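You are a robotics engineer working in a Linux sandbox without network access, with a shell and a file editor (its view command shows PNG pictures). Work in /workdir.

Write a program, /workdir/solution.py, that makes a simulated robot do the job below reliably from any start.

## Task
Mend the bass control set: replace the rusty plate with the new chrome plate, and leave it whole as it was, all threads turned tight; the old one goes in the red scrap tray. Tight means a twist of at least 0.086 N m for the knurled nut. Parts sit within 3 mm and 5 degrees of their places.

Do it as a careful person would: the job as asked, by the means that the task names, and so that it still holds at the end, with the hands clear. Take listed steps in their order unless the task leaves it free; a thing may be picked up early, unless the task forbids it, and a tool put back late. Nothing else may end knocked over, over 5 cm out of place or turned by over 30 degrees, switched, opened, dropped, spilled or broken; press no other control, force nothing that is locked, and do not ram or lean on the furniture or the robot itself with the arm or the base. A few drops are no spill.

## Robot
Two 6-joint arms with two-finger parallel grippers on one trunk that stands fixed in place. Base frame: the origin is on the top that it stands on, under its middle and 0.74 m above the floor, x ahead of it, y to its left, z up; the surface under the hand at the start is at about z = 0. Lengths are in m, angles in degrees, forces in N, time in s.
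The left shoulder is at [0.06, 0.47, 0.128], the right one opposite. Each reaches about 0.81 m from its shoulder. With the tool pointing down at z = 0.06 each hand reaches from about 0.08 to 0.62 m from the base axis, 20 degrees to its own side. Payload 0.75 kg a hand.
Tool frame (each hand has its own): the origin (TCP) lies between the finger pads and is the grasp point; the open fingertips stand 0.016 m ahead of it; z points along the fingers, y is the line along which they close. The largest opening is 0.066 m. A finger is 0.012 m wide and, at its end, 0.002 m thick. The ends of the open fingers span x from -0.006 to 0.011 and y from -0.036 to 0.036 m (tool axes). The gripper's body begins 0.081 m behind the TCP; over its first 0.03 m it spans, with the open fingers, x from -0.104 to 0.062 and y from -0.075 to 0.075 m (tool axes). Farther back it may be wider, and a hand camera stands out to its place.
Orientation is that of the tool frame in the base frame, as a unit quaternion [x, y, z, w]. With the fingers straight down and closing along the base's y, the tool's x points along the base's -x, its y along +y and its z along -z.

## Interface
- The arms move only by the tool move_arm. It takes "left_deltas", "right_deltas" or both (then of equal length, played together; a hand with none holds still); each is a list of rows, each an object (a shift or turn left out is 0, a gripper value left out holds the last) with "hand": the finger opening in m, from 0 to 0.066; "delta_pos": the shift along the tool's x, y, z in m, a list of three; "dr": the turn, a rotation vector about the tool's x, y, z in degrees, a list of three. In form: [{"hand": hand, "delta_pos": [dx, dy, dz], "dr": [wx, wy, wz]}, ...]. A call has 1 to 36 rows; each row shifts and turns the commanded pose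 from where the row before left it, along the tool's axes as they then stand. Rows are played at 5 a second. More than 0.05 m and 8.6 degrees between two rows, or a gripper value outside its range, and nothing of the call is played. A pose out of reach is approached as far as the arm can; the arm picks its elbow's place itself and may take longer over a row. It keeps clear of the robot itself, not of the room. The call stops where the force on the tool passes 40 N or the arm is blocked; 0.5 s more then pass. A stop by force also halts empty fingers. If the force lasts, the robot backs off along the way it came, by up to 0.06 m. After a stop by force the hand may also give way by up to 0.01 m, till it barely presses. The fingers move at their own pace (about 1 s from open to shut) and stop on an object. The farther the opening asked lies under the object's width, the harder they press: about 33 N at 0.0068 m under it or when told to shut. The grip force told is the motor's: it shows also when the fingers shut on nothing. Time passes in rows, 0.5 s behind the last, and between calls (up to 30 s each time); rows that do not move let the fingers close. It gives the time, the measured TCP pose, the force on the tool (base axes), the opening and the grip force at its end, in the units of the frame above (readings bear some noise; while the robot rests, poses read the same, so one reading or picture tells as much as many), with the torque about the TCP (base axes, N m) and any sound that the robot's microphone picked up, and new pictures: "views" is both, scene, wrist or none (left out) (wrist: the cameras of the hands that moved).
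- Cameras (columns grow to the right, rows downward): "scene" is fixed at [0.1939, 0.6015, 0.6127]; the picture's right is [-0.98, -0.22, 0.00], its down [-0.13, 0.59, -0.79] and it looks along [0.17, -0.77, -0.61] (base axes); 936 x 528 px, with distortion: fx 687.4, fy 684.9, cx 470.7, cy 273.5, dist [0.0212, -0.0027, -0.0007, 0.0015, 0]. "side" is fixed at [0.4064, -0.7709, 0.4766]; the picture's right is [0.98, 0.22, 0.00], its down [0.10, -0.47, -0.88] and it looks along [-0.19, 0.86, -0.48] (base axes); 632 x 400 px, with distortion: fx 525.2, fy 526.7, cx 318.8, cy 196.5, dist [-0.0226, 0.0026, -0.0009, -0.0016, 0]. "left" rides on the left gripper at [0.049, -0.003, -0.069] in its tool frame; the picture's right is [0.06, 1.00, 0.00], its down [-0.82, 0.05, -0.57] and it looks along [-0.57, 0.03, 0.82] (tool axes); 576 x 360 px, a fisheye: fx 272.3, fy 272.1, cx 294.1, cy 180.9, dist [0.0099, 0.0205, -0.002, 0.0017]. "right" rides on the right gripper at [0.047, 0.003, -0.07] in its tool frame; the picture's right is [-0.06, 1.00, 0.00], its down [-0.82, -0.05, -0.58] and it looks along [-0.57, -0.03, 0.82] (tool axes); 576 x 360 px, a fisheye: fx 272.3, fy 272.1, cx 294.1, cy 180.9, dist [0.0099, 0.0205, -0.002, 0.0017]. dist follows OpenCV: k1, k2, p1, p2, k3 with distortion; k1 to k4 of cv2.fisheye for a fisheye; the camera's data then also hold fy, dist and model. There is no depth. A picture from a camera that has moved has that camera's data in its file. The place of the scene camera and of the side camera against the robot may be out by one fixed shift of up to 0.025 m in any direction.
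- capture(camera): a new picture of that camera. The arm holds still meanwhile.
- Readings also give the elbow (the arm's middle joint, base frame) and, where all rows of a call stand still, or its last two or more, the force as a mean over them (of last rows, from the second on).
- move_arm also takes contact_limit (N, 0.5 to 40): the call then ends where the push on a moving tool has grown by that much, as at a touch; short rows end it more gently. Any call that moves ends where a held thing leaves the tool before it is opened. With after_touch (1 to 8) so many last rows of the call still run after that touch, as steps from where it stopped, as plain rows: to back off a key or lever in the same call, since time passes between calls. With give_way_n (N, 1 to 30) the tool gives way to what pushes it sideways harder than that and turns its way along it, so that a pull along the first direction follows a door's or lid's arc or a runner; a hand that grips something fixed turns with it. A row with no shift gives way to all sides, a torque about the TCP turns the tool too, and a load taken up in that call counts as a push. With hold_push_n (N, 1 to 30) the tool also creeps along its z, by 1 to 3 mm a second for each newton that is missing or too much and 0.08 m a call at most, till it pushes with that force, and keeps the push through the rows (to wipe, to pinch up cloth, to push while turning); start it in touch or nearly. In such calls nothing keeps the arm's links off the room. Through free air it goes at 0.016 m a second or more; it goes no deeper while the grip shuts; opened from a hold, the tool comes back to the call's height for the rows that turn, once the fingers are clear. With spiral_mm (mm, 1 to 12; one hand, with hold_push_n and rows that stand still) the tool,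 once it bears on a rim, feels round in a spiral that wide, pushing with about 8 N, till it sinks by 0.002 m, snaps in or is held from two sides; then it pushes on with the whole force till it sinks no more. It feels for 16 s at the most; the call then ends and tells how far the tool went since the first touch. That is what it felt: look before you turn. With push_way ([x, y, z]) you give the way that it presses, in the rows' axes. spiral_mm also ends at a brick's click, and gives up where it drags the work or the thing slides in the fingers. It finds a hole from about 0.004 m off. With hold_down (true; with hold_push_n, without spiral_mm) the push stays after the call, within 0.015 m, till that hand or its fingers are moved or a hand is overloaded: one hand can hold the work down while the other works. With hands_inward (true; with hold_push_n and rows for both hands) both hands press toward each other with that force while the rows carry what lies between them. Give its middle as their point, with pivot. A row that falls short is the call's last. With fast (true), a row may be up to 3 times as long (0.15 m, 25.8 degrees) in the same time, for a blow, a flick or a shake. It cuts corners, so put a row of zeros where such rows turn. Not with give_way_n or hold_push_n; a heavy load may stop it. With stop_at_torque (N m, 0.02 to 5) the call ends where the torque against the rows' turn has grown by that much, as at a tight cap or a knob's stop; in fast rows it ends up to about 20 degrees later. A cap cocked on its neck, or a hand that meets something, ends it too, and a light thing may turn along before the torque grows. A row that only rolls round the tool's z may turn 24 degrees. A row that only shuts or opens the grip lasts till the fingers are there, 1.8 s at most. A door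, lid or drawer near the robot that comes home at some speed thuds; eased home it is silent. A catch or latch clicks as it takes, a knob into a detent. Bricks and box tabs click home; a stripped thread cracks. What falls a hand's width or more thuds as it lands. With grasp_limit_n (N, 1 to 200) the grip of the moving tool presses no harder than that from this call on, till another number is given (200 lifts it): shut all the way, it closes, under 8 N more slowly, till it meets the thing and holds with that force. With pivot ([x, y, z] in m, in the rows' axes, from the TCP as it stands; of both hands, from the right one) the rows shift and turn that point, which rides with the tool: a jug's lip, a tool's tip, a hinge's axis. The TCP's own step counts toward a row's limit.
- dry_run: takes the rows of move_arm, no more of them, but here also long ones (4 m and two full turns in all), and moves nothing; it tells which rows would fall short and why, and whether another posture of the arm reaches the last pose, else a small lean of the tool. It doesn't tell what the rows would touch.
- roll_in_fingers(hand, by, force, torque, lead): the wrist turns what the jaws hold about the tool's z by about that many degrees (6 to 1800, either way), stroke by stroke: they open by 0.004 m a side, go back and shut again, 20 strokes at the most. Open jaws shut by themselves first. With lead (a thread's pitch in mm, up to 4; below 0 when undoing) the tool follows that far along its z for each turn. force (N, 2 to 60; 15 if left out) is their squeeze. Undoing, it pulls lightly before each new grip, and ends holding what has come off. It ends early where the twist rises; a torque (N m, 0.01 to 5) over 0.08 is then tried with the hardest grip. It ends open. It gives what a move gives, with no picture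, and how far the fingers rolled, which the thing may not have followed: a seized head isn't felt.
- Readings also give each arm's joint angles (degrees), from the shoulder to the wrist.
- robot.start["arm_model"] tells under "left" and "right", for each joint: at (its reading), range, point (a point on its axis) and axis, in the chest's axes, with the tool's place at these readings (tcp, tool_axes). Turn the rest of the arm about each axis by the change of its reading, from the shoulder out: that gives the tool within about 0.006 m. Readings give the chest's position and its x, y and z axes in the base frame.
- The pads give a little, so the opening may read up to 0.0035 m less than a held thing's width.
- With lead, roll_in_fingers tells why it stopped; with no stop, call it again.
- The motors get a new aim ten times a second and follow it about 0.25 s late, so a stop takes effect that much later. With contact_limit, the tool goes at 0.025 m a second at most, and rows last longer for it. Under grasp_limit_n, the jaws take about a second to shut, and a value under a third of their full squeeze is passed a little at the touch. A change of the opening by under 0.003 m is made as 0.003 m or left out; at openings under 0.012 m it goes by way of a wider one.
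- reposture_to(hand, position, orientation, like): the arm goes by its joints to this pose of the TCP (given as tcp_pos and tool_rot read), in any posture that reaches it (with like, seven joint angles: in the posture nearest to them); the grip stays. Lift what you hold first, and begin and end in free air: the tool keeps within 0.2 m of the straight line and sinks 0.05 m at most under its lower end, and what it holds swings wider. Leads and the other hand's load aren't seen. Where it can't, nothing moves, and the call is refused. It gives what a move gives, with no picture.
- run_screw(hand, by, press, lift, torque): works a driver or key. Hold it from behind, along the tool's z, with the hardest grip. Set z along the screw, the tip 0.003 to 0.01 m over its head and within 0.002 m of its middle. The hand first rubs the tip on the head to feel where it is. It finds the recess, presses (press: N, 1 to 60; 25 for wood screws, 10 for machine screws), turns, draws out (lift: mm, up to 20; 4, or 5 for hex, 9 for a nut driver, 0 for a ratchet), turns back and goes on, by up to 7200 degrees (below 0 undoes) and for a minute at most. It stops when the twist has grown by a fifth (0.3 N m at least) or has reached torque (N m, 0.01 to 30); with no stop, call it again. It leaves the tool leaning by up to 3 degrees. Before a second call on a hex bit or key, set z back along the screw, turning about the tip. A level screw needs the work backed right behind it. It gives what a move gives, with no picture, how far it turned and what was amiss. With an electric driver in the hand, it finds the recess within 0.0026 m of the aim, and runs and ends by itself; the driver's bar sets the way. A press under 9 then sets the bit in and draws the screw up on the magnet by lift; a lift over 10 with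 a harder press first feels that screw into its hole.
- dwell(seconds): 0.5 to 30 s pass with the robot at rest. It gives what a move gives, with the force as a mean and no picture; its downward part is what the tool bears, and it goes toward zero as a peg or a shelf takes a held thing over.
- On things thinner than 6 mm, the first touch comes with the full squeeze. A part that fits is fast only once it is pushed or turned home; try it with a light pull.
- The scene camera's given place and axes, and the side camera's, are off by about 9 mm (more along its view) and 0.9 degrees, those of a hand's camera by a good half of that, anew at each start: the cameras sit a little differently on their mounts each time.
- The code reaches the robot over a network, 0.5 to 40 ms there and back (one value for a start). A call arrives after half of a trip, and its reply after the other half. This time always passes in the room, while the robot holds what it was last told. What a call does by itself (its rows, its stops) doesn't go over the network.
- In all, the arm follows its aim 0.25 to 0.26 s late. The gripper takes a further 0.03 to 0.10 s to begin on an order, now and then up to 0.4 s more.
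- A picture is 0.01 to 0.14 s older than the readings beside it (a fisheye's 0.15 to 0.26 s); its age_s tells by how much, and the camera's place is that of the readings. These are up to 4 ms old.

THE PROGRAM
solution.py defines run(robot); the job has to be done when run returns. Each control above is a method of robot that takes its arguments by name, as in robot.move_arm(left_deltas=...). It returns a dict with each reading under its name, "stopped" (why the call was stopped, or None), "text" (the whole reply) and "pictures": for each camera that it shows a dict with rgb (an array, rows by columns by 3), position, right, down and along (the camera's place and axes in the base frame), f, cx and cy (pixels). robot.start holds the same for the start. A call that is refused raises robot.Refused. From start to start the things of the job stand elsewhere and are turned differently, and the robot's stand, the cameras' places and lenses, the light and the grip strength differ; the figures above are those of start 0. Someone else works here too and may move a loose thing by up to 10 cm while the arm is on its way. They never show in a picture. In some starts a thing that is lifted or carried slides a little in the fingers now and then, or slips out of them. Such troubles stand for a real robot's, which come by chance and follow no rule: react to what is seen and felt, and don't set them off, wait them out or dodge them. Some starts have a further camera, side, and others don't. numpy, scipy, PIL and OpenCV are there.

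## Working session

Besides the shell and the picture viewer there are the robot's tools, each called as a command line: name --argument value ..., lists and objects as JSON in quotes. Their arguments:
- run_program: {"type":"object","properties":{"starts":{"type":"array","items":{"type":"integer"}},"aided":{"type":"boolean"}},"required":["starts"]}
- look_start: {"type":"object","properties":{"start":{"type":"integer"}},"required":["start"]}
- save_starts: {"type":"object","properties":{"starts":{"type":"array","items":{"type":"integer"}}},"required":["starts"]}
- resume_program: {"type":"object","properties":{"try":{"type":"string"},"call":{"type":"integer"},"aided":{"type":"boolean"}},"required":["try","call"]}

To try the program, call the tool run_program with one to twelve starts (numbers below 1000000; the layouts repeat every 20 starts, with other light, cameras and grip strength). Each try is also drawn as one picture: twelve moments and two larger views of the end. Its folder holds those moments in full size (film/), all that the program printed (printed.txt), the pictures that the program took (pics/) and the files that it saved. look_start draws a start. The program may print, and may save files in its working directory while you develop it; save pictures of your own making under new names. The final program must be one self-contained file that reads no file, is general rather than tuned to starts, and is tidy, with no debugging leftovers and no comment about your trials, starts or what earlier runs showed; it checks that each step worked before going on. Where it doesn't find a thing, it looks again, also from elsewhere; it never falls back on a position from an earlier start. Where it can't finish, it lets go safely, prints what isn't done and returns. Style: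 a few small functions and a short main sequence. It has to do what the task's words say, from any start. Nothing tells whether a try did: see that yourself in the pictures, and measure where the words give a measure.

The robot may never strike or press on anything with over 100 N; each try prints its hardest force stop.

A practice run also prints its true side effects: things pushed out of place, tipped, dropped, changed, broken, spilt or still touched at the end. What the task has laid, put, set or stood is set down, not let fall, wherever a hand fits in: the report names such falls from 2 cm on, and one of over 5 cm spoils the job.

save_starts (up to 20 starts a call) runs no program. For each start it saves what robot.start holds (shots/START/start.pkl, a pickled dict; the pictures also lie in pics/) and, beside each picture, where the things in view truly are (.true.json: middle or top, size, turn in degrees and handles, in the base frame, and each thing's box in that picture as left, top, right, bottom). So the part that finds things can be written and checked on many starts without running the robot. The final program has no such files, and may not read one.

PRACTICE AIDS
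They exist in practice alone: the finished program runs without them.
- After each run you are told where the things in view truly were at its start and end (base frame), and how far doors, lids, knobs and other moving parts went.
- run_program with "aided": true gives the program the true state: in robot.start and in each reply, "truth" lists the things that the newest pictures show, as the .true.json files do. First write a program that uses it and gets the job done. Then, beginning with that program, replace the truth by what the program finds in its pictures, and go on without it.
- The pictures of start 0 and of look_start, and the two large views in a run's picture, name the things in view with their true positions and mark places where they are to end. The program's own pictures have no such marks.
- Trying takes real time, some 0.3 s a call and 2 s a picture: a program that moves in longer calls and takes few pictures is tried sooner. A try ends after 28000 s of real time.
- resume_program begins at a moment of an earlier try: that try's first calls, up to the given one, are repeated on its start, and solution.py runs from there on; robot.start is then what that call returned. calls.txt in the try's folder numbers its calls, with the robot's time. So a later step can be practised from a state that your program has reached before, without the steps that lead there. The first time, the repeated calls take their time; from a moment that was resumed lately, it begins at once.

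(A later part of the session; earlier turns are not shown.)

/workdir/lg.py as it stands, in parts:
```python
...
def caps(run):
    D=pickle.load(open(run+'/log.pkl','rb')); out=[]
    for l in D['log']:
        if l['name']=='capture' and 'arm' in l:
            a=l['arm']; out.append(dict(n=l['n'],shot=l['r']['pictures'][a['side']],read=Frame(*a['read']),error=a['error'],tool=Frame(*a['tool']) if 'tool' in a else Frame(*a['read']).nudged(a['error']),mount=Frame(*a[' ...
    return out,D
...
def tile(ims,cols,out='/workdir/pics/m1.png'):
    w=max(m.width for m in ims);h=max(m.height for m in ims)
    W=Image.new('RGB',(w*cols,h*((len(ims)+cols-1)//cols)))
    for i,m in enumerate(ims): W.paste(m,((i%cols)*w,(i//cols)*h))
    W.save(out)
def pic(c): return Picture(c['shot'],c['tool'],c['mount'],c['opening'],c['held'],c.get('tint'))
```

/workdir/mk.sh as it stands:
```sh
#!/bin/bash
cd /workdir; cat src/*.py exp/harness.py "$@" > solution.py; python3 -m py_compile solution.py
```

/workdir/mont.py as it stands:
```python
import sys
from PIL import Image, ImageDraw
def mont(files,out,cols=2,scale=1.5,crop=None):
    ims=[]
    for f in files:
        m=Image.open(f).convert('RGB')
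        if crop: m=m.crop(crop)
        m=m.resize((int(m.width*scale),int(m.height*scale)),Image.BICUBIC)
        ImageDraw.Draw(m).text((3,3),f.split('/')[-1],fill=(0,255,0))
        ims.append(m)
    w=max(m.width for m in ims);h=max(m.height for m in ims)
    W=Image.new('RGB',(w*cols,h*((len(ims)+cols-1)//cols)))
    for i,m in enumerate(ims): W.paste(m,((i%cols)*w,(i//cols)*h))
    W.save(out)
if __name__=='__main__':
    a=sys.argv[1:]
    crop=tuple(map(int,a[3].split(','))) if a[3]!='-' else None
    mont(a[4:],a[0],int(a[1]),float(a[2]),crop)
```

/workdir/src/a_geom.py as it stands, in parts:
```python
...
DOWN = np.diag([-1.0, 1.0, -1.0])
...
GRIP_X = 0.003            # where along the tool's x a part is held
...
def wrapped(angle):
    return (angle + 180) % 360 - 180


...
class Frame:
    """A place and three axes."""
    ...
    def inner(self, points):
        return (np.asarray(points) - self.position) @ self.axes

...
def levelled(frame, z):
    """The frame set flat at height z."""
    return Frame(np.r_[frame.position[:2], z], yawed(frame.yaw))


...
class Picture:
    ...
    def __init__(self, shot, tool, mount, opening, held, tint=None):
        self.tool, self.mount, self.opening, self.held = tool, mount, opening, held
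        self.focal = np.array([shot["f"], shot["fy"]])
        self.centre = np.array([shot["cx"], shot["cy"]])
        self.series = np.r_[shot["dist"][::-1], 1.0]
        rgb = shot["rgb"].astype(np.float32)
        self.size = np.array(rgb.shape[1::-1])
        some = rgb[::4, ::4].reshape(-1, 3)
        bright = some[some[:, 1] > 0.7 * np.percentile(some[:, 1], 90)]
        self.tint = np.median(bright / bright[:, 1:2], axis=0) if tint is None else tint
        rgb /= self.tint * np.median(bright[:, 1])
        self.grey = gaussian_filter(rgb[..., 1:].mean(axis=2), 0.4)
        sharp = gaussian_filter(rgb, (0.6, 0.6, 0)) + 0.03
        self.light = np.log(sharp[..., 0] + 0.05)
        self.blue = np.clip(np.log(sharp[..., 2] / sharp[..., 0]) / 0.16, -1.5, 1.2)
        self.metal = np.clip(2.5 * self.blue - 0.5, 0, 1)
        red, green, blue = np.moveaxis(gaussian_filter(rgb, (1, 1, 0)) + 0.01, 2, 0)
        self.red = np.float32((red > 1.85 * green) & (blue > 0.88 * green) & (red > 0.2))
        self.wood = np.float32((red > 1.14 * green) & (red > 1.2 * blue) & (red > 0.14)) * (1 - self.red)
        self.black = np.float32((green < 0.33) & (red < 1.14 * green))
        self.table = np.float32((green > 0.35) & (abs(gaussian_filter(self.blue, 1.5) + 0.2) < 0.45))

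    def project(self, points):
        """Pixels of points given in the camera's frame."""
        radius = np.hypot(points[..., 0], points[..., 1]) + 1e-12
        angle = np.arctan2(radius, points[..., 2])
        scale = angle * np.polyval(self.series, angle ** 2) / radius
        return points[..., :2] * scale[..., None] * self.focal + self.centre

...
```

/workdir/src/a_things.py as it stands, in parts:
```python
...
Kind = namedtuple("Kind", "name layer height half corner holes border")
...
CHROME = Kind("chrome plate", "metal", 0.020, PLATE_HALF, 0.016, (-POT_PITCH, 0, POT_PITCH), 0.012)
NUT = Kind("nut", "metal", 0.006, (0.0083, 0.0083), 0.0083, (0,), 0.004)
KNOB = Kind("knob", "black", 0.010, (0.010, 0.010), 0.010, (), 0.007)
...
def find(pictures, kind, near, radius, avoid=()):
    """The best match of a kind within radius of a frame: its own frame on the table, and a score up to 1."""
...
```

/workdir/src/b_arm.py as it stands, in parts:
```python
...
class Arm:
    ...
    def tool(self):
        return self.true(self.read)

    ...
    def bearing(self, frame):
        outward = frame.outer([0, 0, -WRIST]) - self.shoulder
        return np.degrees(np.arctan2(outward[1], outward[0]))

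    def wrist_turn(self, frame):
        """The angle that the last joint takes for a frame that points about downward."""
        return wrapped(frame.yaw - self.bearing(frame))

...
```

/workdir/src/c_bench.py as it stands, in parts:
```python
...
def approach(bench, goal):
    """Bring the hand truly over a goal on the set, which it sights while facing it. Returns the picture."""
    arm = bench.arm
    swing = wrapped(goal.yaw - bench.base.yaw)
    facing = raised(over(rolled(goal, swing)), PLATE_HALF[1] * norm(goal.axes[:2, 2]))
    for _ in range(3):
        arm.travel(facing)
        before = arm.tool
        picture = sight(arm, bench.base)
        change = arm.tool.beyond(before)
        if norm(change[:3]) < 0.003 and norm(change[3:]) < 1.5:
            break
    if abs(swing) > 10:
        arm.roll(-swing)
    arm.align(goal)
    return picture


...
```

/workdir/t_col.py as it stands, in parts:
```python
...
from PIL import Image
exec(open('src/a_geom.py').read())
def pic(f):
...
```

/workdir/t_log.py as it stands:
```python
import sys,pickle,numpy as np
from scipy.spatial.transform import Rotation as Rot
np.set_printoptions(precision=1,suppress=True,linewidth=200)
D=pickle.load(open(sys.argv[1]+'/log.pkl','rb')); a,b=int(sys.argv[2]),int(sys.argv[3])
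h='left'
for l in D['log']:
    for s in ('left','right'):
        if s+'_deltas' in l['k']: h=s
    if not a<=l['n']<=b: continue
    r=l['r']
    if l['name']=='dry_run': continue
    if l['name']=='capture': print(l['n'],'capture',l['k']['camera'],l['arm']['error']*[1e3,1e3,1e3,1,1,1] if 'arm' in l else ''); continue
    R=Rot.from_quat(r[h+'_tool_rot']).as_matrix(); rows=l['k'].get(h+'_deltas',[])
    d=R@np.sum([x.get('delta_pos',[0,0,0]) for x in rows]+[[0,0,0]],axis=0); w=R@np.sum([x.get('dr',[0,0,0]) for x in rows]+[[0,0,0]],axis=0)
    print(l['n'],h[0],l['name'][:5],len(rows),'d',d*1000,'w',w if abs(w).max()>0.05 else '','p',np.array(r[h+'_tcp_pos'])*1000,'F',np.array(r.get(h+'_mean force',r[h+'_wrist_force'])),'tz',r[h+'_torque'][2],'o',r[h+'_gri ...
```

```bash
cd /workdir && python3 t_log.py runs/023_start1 500 519 | cut -c1-170; python3 - <<'E'
from lg import *
ims=[]
for run,ns in (('runs/023_start1',(593,728,747,766)),('runs/023_start4',(456,))):
    C,D=caps(run)
    for c in C:
        if c['n'] in ns or (run.endswith('1') and 440<c['n']<460 and not any(c['held'])):
            p=pic(c); spot=levelled(c['tool']@Frame([GRIP_X,0,0],DOWN),0)
            x,y=p.project((p.tool@p.mount).inner(spot.position)).astype(int); box=(x-40,y-45,x+40,y+35)
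            for im in (c['shot']['rgb'],np.uint8(np.clip(p.blue/2.4+0.5,0,1)*255),np.uint8(np.clip(p.grey/1.5,0,1)*255)): ims.append(Image.fromarray(im).convert('RGB').crop(box).resize((320,320),Image.BICUBIC))
tile(ims,6)
E
```

```text
500 l move_ 12 d [0. 0. 0.] w [ -26.1   -0.4 -268.7] p [317.   23.3  55.5] F [  7.1 -10.8   0.3] tz 0.02 o 0.0255
501 l move_ 1 d [-0.2 -0.   1.3] w  p [316.6  23.6  55.6] F [ 4.2 -8.4 -1.2] tz 0.07 o 0.0255
502 l move_ 3 d [0. 0. 0.] w  p [316.2  23.6  55.3] F [  8.4 -13.6   0. ] tz -0.02 o 0.0148
503 l move_ 12 d [0. 0. 0.] w [ 26.2   0.2 268.7] p [321.   25.8  55.8] F [  9.5 -14.5   0.6] tz -0.12 o 0.0148
504 l move_ 3 d [0. 0. 0.] w  p [320.5  26.2  55.9] F [ 5.4 -7.5 -0.7] tz -0.13 o 0.0255
505 l move_ 12 d [0. 0. 0.] w [ -26.1    0.6 -269.1] p [316.8  24.   54.9] F [  7.5 -12.1   0.5] tz 0.07 o 0.0255
506 l move_ 1 d [-0.  -0.5  1.9] w  p [316.4  24.3  55. ] F [ 4.2 -9.9 -1.9] tz 0.11 o 0.0255
507 l move_ 3 d [0. 0. 0.] w  p [315.2  23.6  55.4] F [ 2.2 -3.8 -0.7] tz 0.1 o 0.0148
508 l move_ 12 d [0. 0. 0.] w [ 26.9  -0.7 268.7] p [321.3  26.7  56. ] F [ 6.6 -8.5 -0.1] tz -0.1 o 0.0148
509 l move_ 3 d [0. 0. 0.] w  p [321.1  26.5  56.1] F [ 6.3 -8.7 -0.7] tz -0.11 o 0.0255
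510 l move_ 12 d [0. 0. 0.] w [ -25.6    0.1 -268.8] p [317.4  23.3  56.9] F [  9.  -13.2   0. ] tz 0.05 o 0.0255
511 l move_ 1 d [-0.4 -0.1  0.9] w  p [317.3  23.5  56.6] F [  6.8 -13.   -0.9] tz 0.05 o 0.0255
512 l move_ 3 d [0. 0. 0.] w  p [317.1  23.1  56.6] F [  9.3 -14.2  -0.6] tz 0.12 o 0.0148
513 l move_ 12 d [0. 0. 0.] w [ 25.8  -0.2 268.8] p [320.9  25.2  57.6] F [ 10.1 -16.4   0.7] tz -0.1 o 0.0148
514 l move_ 3 d [0. 0. 0.] w  p [320.2  26.1  56.7] F [  8.6 -12.4  -0.3] tz -0.08 o 0.0255
515 l move_ 12 d [0. 0. 0.] w [ -26.6    0.2 -268.7] p [316.1  23.3  56.9] F [  8.4 -14.   -0.5] tz 0.06 o 0.0255
516 l move_ 1 d [ 0.4 -0.1  1.1] w  p [316.1  23.3  56.7] F [  7.1 -10.7  -1.4] tz 0.04 o 0.0255
517 l move_ 3 d [0. 0. 0.] w  p [315.9  23.3  56.7] F [ 5.7 -9.2 -0.6] tz 0.08 o 0.0152
518 l move_ 12 d [0. 0. 0.] w [ 26.8  -0.7 268.7] p [321.2  25.7  57.6] F [ 10.2 -13.8  -0.4] tz -0.13 o 0.0148
519 l move_ 3 d [0. 0. 0.] w  p [320.8  26.   57. ] F [  9.6 -13.9  -0.8] tz -0.12 o 0.0255
```

View /workdir/pics/m1.png

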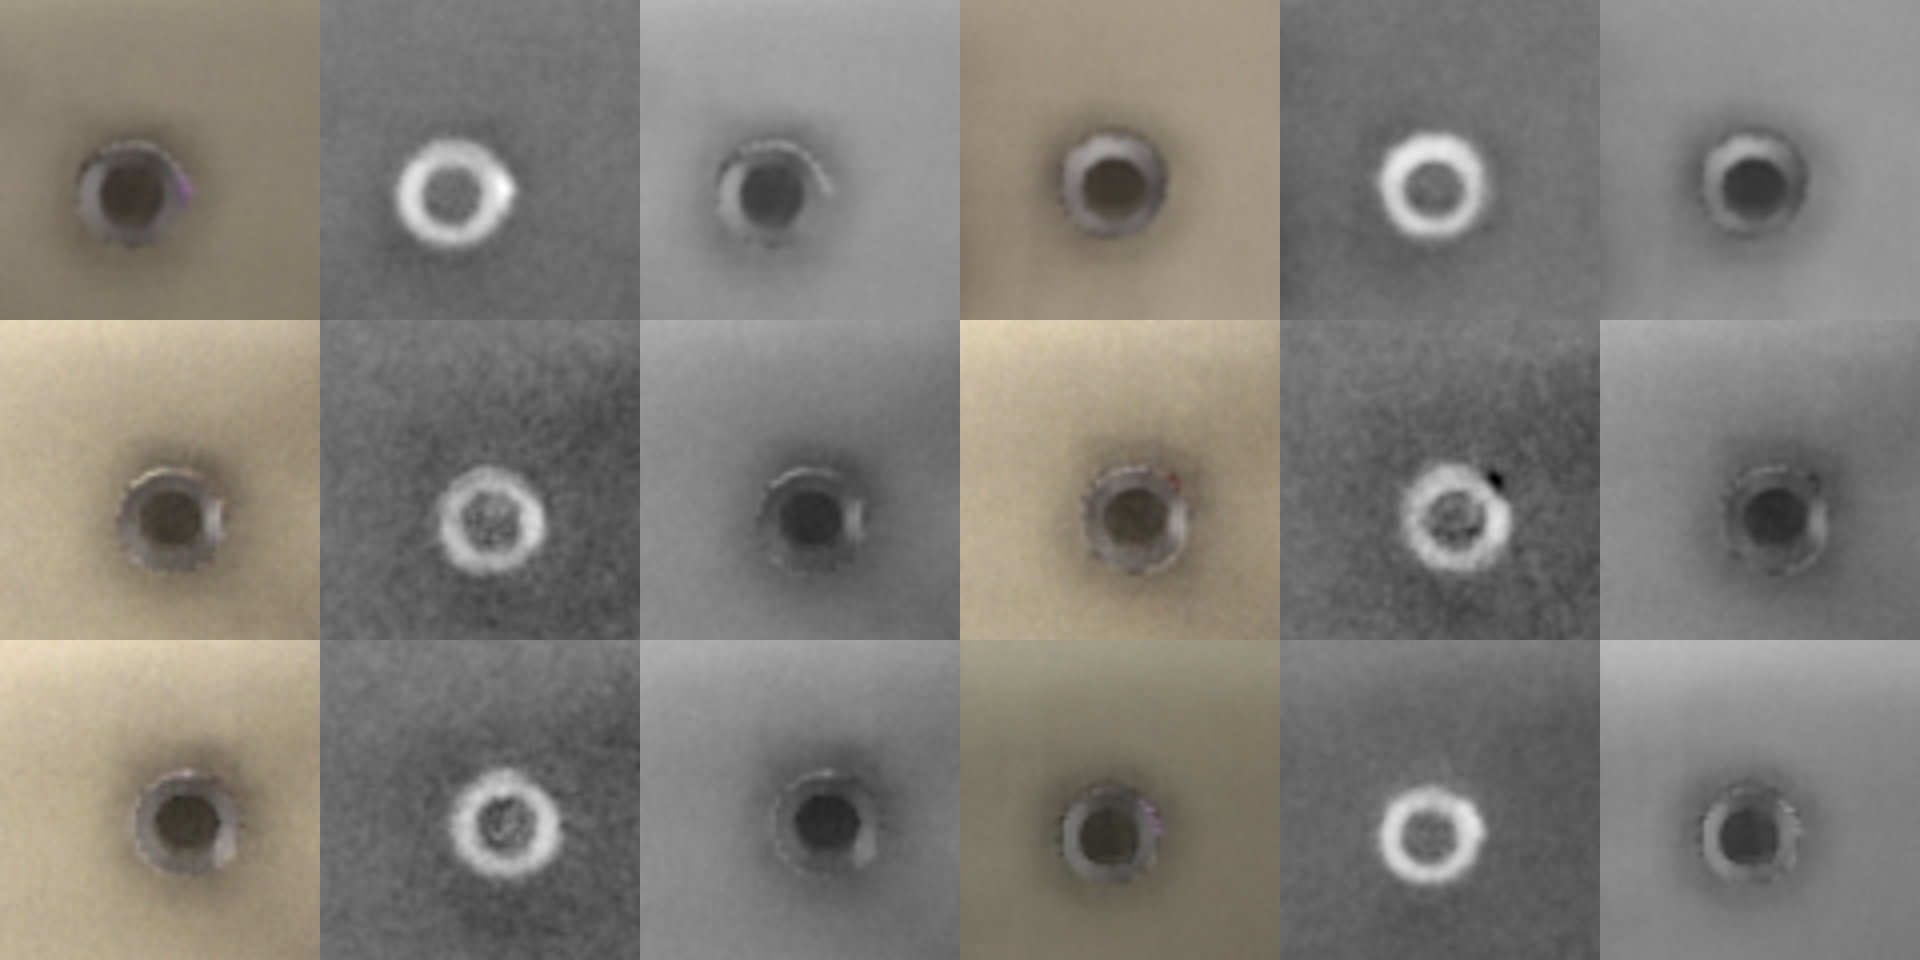

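```bash
cd /workdir && python3 - <<'E'
p='src/a_geom.py'; s=open(p).read()
s=s.replace('''        red, green, blue = np.moveaxis(gaussian''','''        around = cv2.medianBlur(np.uint8(100 * np.clip(self.blue + 0.5, 0, 2)), 91) / 100 - 0.5
        self.ring = np.clip(2.2 * (self.blue - around) - 0.4, 0, 1)
        red, green, blue = np.moveaxis(gaussian''')
open(p,'w').write(s)
p='src/a_things.py'; s=open(p).read()
s=s.replace('Kind("nut", "metal"','Kind("nut", "ring"')
open(p,'w').write(s)
p='src/c_bench.py'; s=open(p).read()
s=s.replace("swing = wrapped(goal.yaw - bench.base.yaw)","swing = arm.wrist_turn(goal) - wrapped(bench.base.yaw - arm.bearing(goal))")
open(p,'w').write(s)
E
python3 - <<'E'
from lg import *
for run,ns in (('runs/023_start1',(593,728,747,766)),('runs/023_start4',(456,))):
    C,D=caps(run)
    for i,c in enumerate(C):
        if c['n'] in ns:
            p=pic(c); spot=levelled(c['tool']@Frame([GRIP_X,0,0],DOWN),0)
            F,s=find([p],NUT,spot,0.03); print(c['n'],F.position*1e3,s,'next',find([p],NUT,spot,0.14,[F])[1])
            if c['n'] in (728,747):
                P=[pic(x) for x in C[i+1:i+5]]; F,s=find(P,NUT,spot,0.14); G,t=find(P,NUT,spot,0.3,[F]); print('   wide',F.position*1e3,s,G.position*1e3,t)
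E
./mk.sh
```

```text
593 [201.37 107.8    0.  ] 0.70688754 next 0.14944059
728 [ 281.59 -174.26    0.  ] 0.5597957 next 0.15353236
   wide [ 283.19 -175.06    0.  ] 0.5480255 [203.99  99.34   0.  ] 0.44801274
747 [ 281.79 -174.33    0.  ] 0.656937 next 0.14950167
   wide [ 283.39 -175.13    0.  ] 0.4797977 [203.39  98.47   0.  ] 0.5229128
766 [ 282.19 -174.32    0.  ] 0.7239938 next 0.1504788
456 [265.6  203.74   0.  ] 0.8873892 next 0.151517
```

run_program --starts '[4,0,1,12]'

```text
start 4: the program ran to its end; ended at 938 s after 868 calls; force stops 0; side effects: cp plate old was dropped, not set down; picture: runs/024_start4/film.png
truly, at the start (base frame, m): chrome plate middle [0.296, 0.291, 0.019], turned -29.0 degrees; knurled nut middle [0.266, 0.112, 0.039], turned -90.0 degrees; dome knob middle [0.266, 0.112, 0.053], turned -90.0 degrees; knurled nut middle [0.266, 0.06, 0.039], turned -90.0 degrees; dome knob middle [0.266, 0.06, 0.053], turned -90.0 degrees; knurled nut middle [0.266, 0.008, 0.039], turned -90.0 degrees; dome knob middle [0.266, 0.008, 0.053], turned -90.0 degrees; rusty plate middle [0.266, 0.06, 0.035], turned -90.0 degrees; red scrap tray top [0.298, -0.105, 0.004], turned 82.0 degrees; scrap tray middle [0.298, -0.105, 0.014], turned 82.0 degrees; plate rest middle [0.296, 0.291, 0.009], turned -119.0 degrees; leaflet middle [0.549, 0.128, 0.133], turned -90.0 degrees; keeper bar middle [0.306, -0.38, 0.018], turned -90.0 degrees; keeper bar middle [0.251, -0.38, 0.018], turned -90.0 degrees; ribbed board middle [0.251, -0.38, 0.007], turned -90.0 degrees; ferrite bar middle [0.196, -0.38, 0.018], turned -90.0 degrees
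truly, at the end (base frame, m): chrome plate middle [0.296, 0.291, 0.019], turned -29.0 degrees; knurled nut middle [0.264, 0.195, 0.003], turned 112.0 degrees; dome knob middle [0.191, 0.125, 0.009], turned -90.0 degrees; knurled nut middle [0.167, 0.04, 0.003], turned 112.0 degrees; dome knob middle [0.193, 0.08, 0.009], turned -90.0 degrees; knurled nut middle [0.147, 0.079, 0.003], turned 112.0 degrees; dome knob middle [0.19, 0.002, 0.009], turned -90.0 degrees; rusty plate middle [0.295, -0.104, 0.005], turned -172.0 degrees; red scrap tray top [0.298, -0.105, 0.004], turned 82.0 degrees; scrap tray middle [0.298, -0.105, 0.014], turned 82.0 degrees; plate rest middle [0.296, 0.291, 0.009], turned -119.0 degrees; keeper bar middle [0.306, -0.38, 0.018], turned -90.0 degrees; keeper bar middle [0.251, -0.38, 0.018], turned -90.0 degrees; ribbed board middle [0.251, -0.38, 0.007], turned -90.0 degrees; ferrite bar middle [0.196, -0.38, 0.018], turned -90.0 degrees; leaflet middle [0.549, 0.128, 0.133], turned -90.0 degrees
868 search Dropped()
END Dropped()
calls 868 real 518

start 0: the program ran to its end; ended at 855 s after 784 calls; force stops 0; side effects: cp plate old was dropped, not set down; picture: runs/024_start0/film.png
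truly, at the start (base frame, m): chrome plate middle [0.268, 0.137, 0.019], turned -23.0 degrees; knurled nut middle [0.366, 0.012, 0.039], turned -90.0 degrees; dome knob middle [0.366, 0.012, 0.053], turned -90.0 degrees; knurled nut middle [0.366, -0.04, 0.039], turned -90.0 degrees; dome knob middle [0.366, -0.04, 0.053], turned -90.0 degrees; knurled nut middle [0.366, -0.092, 0.039], turned -90.0 degrees; dome knob middle [0.366, -0.092, 0.053], turned -90.0 degrees; rusty plate middle [0.366, -0.04, 0.035], turned -90.0 degrees; red scrap tray top [0.318, -0.256, 0.004], turned -88.0 degrees; scrap tray middle [0.318, -0.256, 0.014], turned -88.0 degrees; plate rest middle [0.268, 0.137, 0.009], turned -113.0 degrees; leaflet middle [0.608, 0.037, 0.133], turned -94.0 degrees; ferrite bar middle [0.296, -0.48, 0.018], turned -90.0 degrees; keeper bar middle [0.351, -0.48, 0.018], turned -90.0 degrees; ribbed board middle [0.351, -0.48, 0.007], turned -90.0 degrees; keeper bar middle [0.406, -0.48, 0.018], turned -90.0 degrees
truly, at the end (base frame, m): chrome plate middle [0.268, 0.137, 0.019], turned -23.0 degrees; knurled nut middle [0.298, 0.054, 0.003], turned 111.0 degrees; dome knob middle [0.295, 0.012, 0.009], turned -90.0 degrees; knurled nut middle [0.263, -0.064, 0.003], turned -22.0 degrees; dome knob middle [0.297, -0.038, 0.009], turned -89.0 degrees; knurled nut middle [0.367, -0.171, 0.003], turned -23.0 degrees; dome knob middle [0.299, -0.09, 0.009], turned -89.0 degrees; rusty plate middle [0.351, -0.263, 0.018], turned -180.0 degrees; red scrap tray top [0.319, -0.256, 0.004], turned -88.0 degrees; scrap tray middle [0.319, -0.256, 0.014], turned -88.0 degrees; keeper bar middle [0.351, -0.48, 0.018], turned -90.0 degrees; keeper bar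 middle [0.406, -0.48, 0.018], turned -90.0 degrees; ferrite bar middle [0.296, -0.48, 0.018], turned -90.0 degrees; ribbed board middle [0.351, -0.48, 0.007], turned -90.0 degrees; plate rest middle [0.268, 0.137, 0.009], turned -113.0 degrees; leaflet middle [0.608, 0.037, 0.133], turned -94.0 degrees
784 search Dropped()
END Dropped()
calls 784 real 460

start 1: the program ran to its end; ended at 876 s after 815 calls; force stops 0; side effects: cp plate old was dropped, not set down; picture: runs/024_start1/film.png
truly, at the start (base frame, m): chrome plate middle [0.405, 0.202, 0.019], turned 32.0 degrees; knurled nut middle [0.316, 0.062, 0.039], turned -90.0 degrees; dome knob middle [0.316, 0.062, 0.053], turned -90.0 degrees; knurled nut middle [0.316, 0.01, 0.039], turned -90.0 degrees; dome knob middle [0.316, 0.01, 0.053], turned -90.0 degrees; knurled nut middle [0.316, -0.042, 0.039], turned -90.0 degrees; dome knob middle [0.316, -0.042, 0.053], turned -90.0 degrees; rusty plate middle [0.316, 0.01, 0.035], turned -90.0 degrees; red scrap tray top [0.223, -0.042, 0.004], turned 5.0 degrees; scrap tray middle [0.223, -0.042, 0.014], turned 5.0 degrees; plate rest middle [0.405, 0.202, 0.009], turned -58.0 degrees; leaflet middle [0.492, -0.111, 0.133], turned -82.0 degrees; keeper bar middle [0.301, -0.43, 0.018], turned -90.0 degrees; ferrite bar middle [0.246, -0.43, 0.018], turned -90.0 degrees
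truly, at the end (base frame, m): chrome plate middle [0.405, 0.202, 0.019], turned 32.0 degrees; knurled nut middle [0.262, 0.134, 0.003], turned 112.0 degrees; dome knob middle [0.31, 0.138, 0.009], turned -91.0 degrees; knurled nut middle [0.2, 0.09, 0.003], turned 110.0 degrees; dome knob middle [0.248, 0.095, 0.009], turned -65.0 degrees; knurled nut middle [0.31, -0.169, 0.003], turned -24.0 degrees; dome knob middle [0.314, -0.123, 0.009], turned -90.0 degrees; rusty plate middle [0.224, -0.049, 0.029], turned 177.0 degrees; red scrap tray top [0.223, -0.045, 0.004], turned 5.0 degrees; scrap tray middle [0.223, -0.045, 0.014], turned 5.0 degrees; leaflet middle [0.492, -0.111, 0.133], turned -82.0 degrees; plate rest middle [0.405, 0.202, 0.009], turned -58.0 degrees; ferrite bar middle [0.246, -0.43, 0.018], turned -90.0 degrees; keeper bar middle [0.301, -0.43, 0.018], turned -90.0 degrees; ribbed board middle [0.301, -0.43, 0.007], turned -90.0 degrees; keeper bar middle [0.356, -0.43, 0.018], turned -90.0 degrees
815 search Dropped()
END Dropped()
calls 815 real 476

start 12: the program ran to its end; ended at 986 s after 889 calls; force stops 0; side effects: cp plate old is still touched; picture: runs/024_start12/film.png
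truly, at the start (base frame, m): chrome plate middle [0.283, 0.27, 0.019], turned 22.0 degrees; knurled nut middle [0.366, 0.162, 0.039], turned -90.0 degrees; dome knob middle [0.366, 0.162, 0.053], turned -90.0 degrees; knurled nut middle [0.366, 0.11, 0.039], turned -90.0 degrees; dome knob middle [0.366, 0.11, 0.053], turned -90.0 degrees; knurled nut middle [0.366, 0.058, 0.039], turned -90.0 degrees; dome knob middle [0.366, 0.058, 0.053], turned -90.0 degrees; rusty plate middle [0.366, 0.11, 0.035], turned -90.0 degrees; red scrap tray top [0.461, 0.08, 0.004], turned 170.0 degrees; plate rest middle [0.283, 0.27, 0.009], turned -68.0 degrees; scrap tray middle [0.461, 0.08, 0.014], turned 170.0 degrees; leaflet middle [0.636, 0.106, 0.133], turned -90.0 degrees; ferrite bar middle [0.296, -0.33, 0.018], turned -90.0 degrees; keeper bar middle [0.351, -0.33, 0.018], turned -90.0 degrees; ribbed board middle [0.351, -0.33, 0.007], turned -90.0 degrees; keeper bar middle [0.406, -0.33, 0.018], turned -90.0 degrees
truly, at the end (base frame, m): chrome plate middle [0.283, 0.27, 0.019], turned 22.0 degrees; knurled nut middle [0.302, 0.21, 0.003], turned 66.0 degrees; dome knob middle [0.3, 0.167, 0.009], turned -90.0 degrees; knurled nut middle [0.266, 0.136, 0.003], turned 79.0 degrees; dome knob middle [0.297, 0.106, 0.009], turned -90.0 degrees; knurled nut middle [0.3, 0.003, 0.003], turned 112.0 degrees; dome knob middle [0.299, 0.053, 0.009], turned -90.0 degrees; rusty plate middle [0.29, 0.078, 0.166], turned -2.0 degrees; red scrap tray top [0.461, 0.08, 0.004], turned 170.0 degrees; ferrite bar middle [0.296, -0.33, 0.018], turned -90.0 degrees; keeper bar middle [0.351, -0.33, 0.018], turned -90.0 degrees; pickup base middle [0.291, -0.51, 0.023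], turned -90.0 degrees; ribbed board middle [0.351, -0.33, 0.007], turned -90.0 degrees; scrap tray middle [0.461, 0.08, 0.014], turned 170.0 degrees; keeper bar middle [0.406, -0.33, 0.018], turned -90.0 degrees; plate rest middle [0.283, 0.27, 0.009], turned -68.0 degrees
889 hover Trouble('the hand did not get over the scrap tray')
END Trouble('the hand did not get over the scrap tray')
calls 889 real 538
```

```bash
cd /workdir && for s in 4 0 1 12; do echo == $s; sed -n '/>> scrap_rusty/,$p' runs/024_start$s/trace.txt | cut -c1-170 | head -24; done; python3 t_log.py runs/024_start4 845 868 | cut -c1-150; python3 mont.py pics/m2.png 4 0.7 - $(ls runs/024_start4/pics/*.png | tail -4) $(ls runs/024_start0/pics/*.png | tail -4) $(ls runs/024_start1/pics/*.png | tail -4) $(ls runs/024_start12/pics/*.png | tail -8)
```

```text
== 4
 730 >> scrap_rusty_plate
 730   >> choose_plate_grip
 740   >> approach
 744     fit_base [42 32 37] d [-0.3 -1.  -3.7 -0.9  0.5  1. ]
 744     correct r [ 4.6 13.9 -6.  -2.8 -5.7 -0.7 -6.7]
 748     fit_base [34 32 36] d [-0.2  0.4 -0.5 -0.1  0.1  0.3]
 748     correct r [ 4.4 14.3 -6.5 -2.8 -5.6 -0.7 -7.1]
 768   glide True miss [ 0.6 -0.1 -0.6  1.  -0.7  1.3] r tip [270.4  70.2  30.4] F [0. 2. 5.] w 46.4
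 773   grasp True r tip [271.2  69.4  30.2] F [-0.  1.  1.] w 31.3
 786   glide True miss [ 0.3 -0.2  0.4 -1.2  0.3 -0.1] r tip [271.4  68.9  58.6] F [-1. -2. -7.] w 31.3
 786   >> hover
 792     find scrap tray r30 [325.7 -96.5   0. ] [ 0.   0.  82.1] d [ 18. -16.] s 0.44
 797     find scrap tray r30 [321.7 -96.5   0. ] [ 0.   0.  82.1] d [-4.  0.] s 0.30
 797     >> search
 812       find scrap tray r140 [297.7 -84.5   0. ] [ 0.   0.  79.1] d [-28.  12.] s 0.42
 827       find scrap tray r300 [301.7 -88.5   0. ] [ 0.   0.  82.1] d [-24.   8.] s 0.94
 832     find scrap tray r30 [293.7 -92.5   0. ] [ 0.   0.  82.1] d [-8. -4.] s 0.37
 832     >> search
 847       find scrap tray r140 [297.7 -86.5   0. ] [ 0.   0.  79.1] d [-4.  2.] s 0.35
 862       find scrap tray r300 [299.7 -90.5   0. ] [ 0.   0.  79.1] d [-2. -2.] s 0.92
 867     find scrap tray r30 [287.7 -92.5   0. ] [ 0.   0.  82.1] d [-12.  -2.] s 0.33
 867     >> search
 868       [move_arm] heard: thud / stopped in row 4 (right hand): the held thing left the tool; the commanded pose is now the measured one
 868       !! search Dropped()
== 0
 729 >> scrap_rusty_plate
 729   >> choose_plate_grip
 735   >> approach
 739     fit_base [32 32 35] d [-0.1 -0.1 -0.   0.6  0.  -0.2]
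 739     correct r [-0.3 -0.1 -1.5  0.2 -3.1 -0.  -0.7]
 755   glide True miss [-0.4  0.1 -0.2  0.2 -0.1  0.8] r tip [367.2 -46.   30.7] F [-2. -1.  2.] w 45.8
 760   grasp True r tip [367.6 -47.4  30.6] F [-1. -1. -0.] w 31.0
 772   glide True miss [ 0.7  0.6  0.  -1.1  0.7  0.1] r tip [368.  -47.1  58.7] F [ 0.  1. -5.] w 31.0
 772   >> hover
 778     find scrap tray r30 [ 307.4 -258.2    0. ] [  0.    0.  -87.3] d [-12.   0.] s 0.34
 778     >> search
 784       [move_arm] stopped in row 3 (right hand): the held thing left the tool; the commanded pose is now the measured one
 784       !! search Dropped()
== 1
 729 >> scrap_rusty_plate
 729   >> choose_plate_grip
 735   >> approach
 739     fit_base [37 27 24] d [-0.9 -1.   0.   0.1 -0.  -0. ]
 739     correct r [ 7.1  5.5 -1.2 -1.6  1.3 -0.  -3.4]
 755   glide True miss [-1.  -0.1 -0.9  0.6 -0.5  0.9] r tip [318.8  22.8  30.1] F [0. 2. 4.] w 45.5
 760   grasp True r tip [319.1  22.1  29. ] F [-4. -7. -0.] w 31.1
 773   glide True miss [ 0.1 -0.2  1.8 -1.   0.6 -0.2] r tip [319.   21.6  58.8] F [-3. -6. -5.] w 31.1
 773   >> hover
 779     find scrap tray r30 [229.5 -61.2   0. ] [0.  0.  7.4] d [  4. -22.] s 0.28
 779     >> search
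 795       find scrap tray r140 [227.5 -33.2   0. ] [0.  0.  7.4] d [2. 6.] s 0.87
 800     find scrap tray r30 [227.5 -49.2   0. ] [0.  0.  7.4] d [  0. -16.] s 0.27
 800     >> search
 815       [move_arm] heard: thud / stopped in row 4 (right hand): the held thing left the tool; the commanded pose is now the measured one
 815       !! search Dropped()
== 12
 722 >> scrap_rusty_plate
 722   >> choose_plate_grip
 729   >> approach
 733     fit_base [26 32 32] d [-0.6 -0.5 -0.1  0.3  0.2  0.1]
 733     correct l [ 0.1  0.6 -0.4 -1.6 -1.3  0.  -4.7]
 750   glide True miss [ 0.1 -0.5 -0.7 -0.  -0.2 -0.5] l tip [368.8 117.5  30.3] F [ 0. -1.  3.] w 45.8
 755   grasp True l tip [368.8 117.3  29.9] F [ 1. -3.  1.] w 31.0
 767   glide True miss [ 0.2 -0.2  0.7  0.9  0.9  0.1] l tip [368.8 117.3  58.7] F [ 2. -1. -6.] w 31.0
 767   >> hover
 773     find scrap tray r30 [468.7 110.    0. ] [  0.    0.  -10.5] d [16. 24.] s 0.39
 773     >> search
 788       find scrap tray r140 [464.7  90.    0. ] [ 0.   0.  -7.5] d [12.  4.] s 0.86
 793     find scrap tray r30 [466.7 100.    0. ] [  0.    0.  -10.5] d [ 2. 10.] s 0.36
 793     >> search
 808       find scrap tray r140 [462.7  90.    0. ] [ 0.   0.  -7.5] d [-2.  0.] s 0.89
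 813     find scrap tray r30 [466.7 100.    0. ] [  0.    0.  -10.5] d [ 4. 10.] s 0.36
 813     >> search
 828       find scrap tray r140 [462.7  90.    0. ] [ 0.   0.  -7.5] d [0. 0.] s 0.88
 833     find scrap tray r30 [464.7  90.    0. ] [  0.    0.  -10.5] d [2. 0.] s 0.36
 833     >> search
 848       find scrap tray r140 [464.7  90.    0. ] [ 0.   0.  -7.5] d [2. 0.] s 0.86
 853     find scrap tray r30 [466.7 100.    0. ] [  0.    0.  -10.5] d [ 2. 10.] s 0.37
 853     >> search
 868       find scrap tray r140 [462.7  90.    0. ] [ 0.   0.  -7.5] d [-2.  0.] s 0.87
845 r dwell 0 d [0. 0. 0.] w  p [ 303.7 -105.7  186.8] F [-11.1 -10.4  -4.7] tz 0.02 o 0.031
846 capture right [ 4.4 14.3 -6.5 -2.8 -5.6 -0.7]
847 r move_ 4 d [-11.4   1.4   4.1] w [  0.6 -30.   -1.3] p [ 296.7 -102.6  189.4] F [ 7.7 10.7  1.8] tz 0.08 o 0.031
848 r move_ 4 d [-59.3  99.4  11.7] w  p [236.6  -6.7 204.8] F [ -5.8 -14.6  -7.6] tz 0.09 o 0.031
849 r move_ 4 d [  0.1   0.1 -12. ] w  p [237.7  -3.6 194.3] F [3.8 7.5 3.9] tz 0.02 o 0.031
850 r move_ 3 d [63.8 -2.6 55. ] w [  0.  -24.   -0.9] p [313.8  -8.4 228.9] F [ -5.4 -12.8  -6.4] tz -0.1 o 0.031
851 r dwell 0 d [0. 0. 0.] w  p [314.   -8.2 229.2] F [ -4.9 -12.2  -6. ] tz -0.12 o 0.031
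852 capture right [ 4.4 14.3 -6.5 -2.8 -5.6 -0.7]
853 r move_ 3 d [-25.8  -9.8 -16.6] w [-0.1 18.   0.7] p [290.5 -15.3 209.6] F [ -7.5 -15.4  -7.7] tz -0.12 o 0.031
854 r dwell 0 d [0. 0. 0.] w  p [289.6 -15.1 209.6] F [ -8.2 -14.3  -7. ] tz -0.11 o 0.031
855 capture right [ 4.4 14.3 -6.5 -2.8 -5.6 -0.7]
856 r move_ 3 d [-29.1  -9.9  -9.8] w [-0.3 18.   0.9] p [264.7 -23.  198.5] F [0.5 2.5 3.2] tz -0.01 o 0.031
857 r dwell 0 d [0. 0. 0.] w  p [263.4 -23.  198.1] F [-0.   1.   1.8] tz -0.03 o 0.031
858 capture right [ 4.4 14.3 -6.5 -2.8 -5.6 -0.7]
859 r move_ 3 d [-26.3  -0.5  -2.2] w [-0.4 18.   0.8] p [238.8 -25.  186.9] F [ -8.9 -13.   -4.4] tz 0.06 o 0.031
860 r dwell 0 d [0. 0. 0.] w  p [238.3 -25.1 186.4] F [-10.6 -14.9  -5.6] tz 0.01 o 0.031
861 capture right [ 4.4 14.3 -6.5 -2.8 -5.6 -0.7]
862 r move_ 4 d [-4.  20.6  6.3] w [  0.4 -30.   -0.8] p [238.   -2.1 185.5] F [ 7.9 17.9  3.6] tz 0.14 o 0.031
864 r move_ 5 d [  53.  -110.2  -68.9] w [ -1.8  -7.6 -11. ] p [ 295.7 -104.8  112.2] F [ 7.  11.2 -1.1] tz 0.03 o 0.031
865 r move_ 3 d [  0.   0. -12.] w  p [ 295.9 -104.2  106.8] F [3.2 5.  1.5] tz 0.06 o 0.031
866 r dwell 0 d [0. 0. 0.] w  p [ 295.9 -104.3  106.7] F [2.6 4.7 1.7] tz 0.1 o 0.031
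867 capture right [ 4.4 14.3 -6.5 -2.8 -5.6 -0.7]
868 r move_ 4 d [ 7.7  0.1 99.6] w [ 1.9  7.7 11. ] p [ 292.3 -107.1  199.9] F [-4.4 -5.7 -3.8] tz -0.05 o 0.0
```

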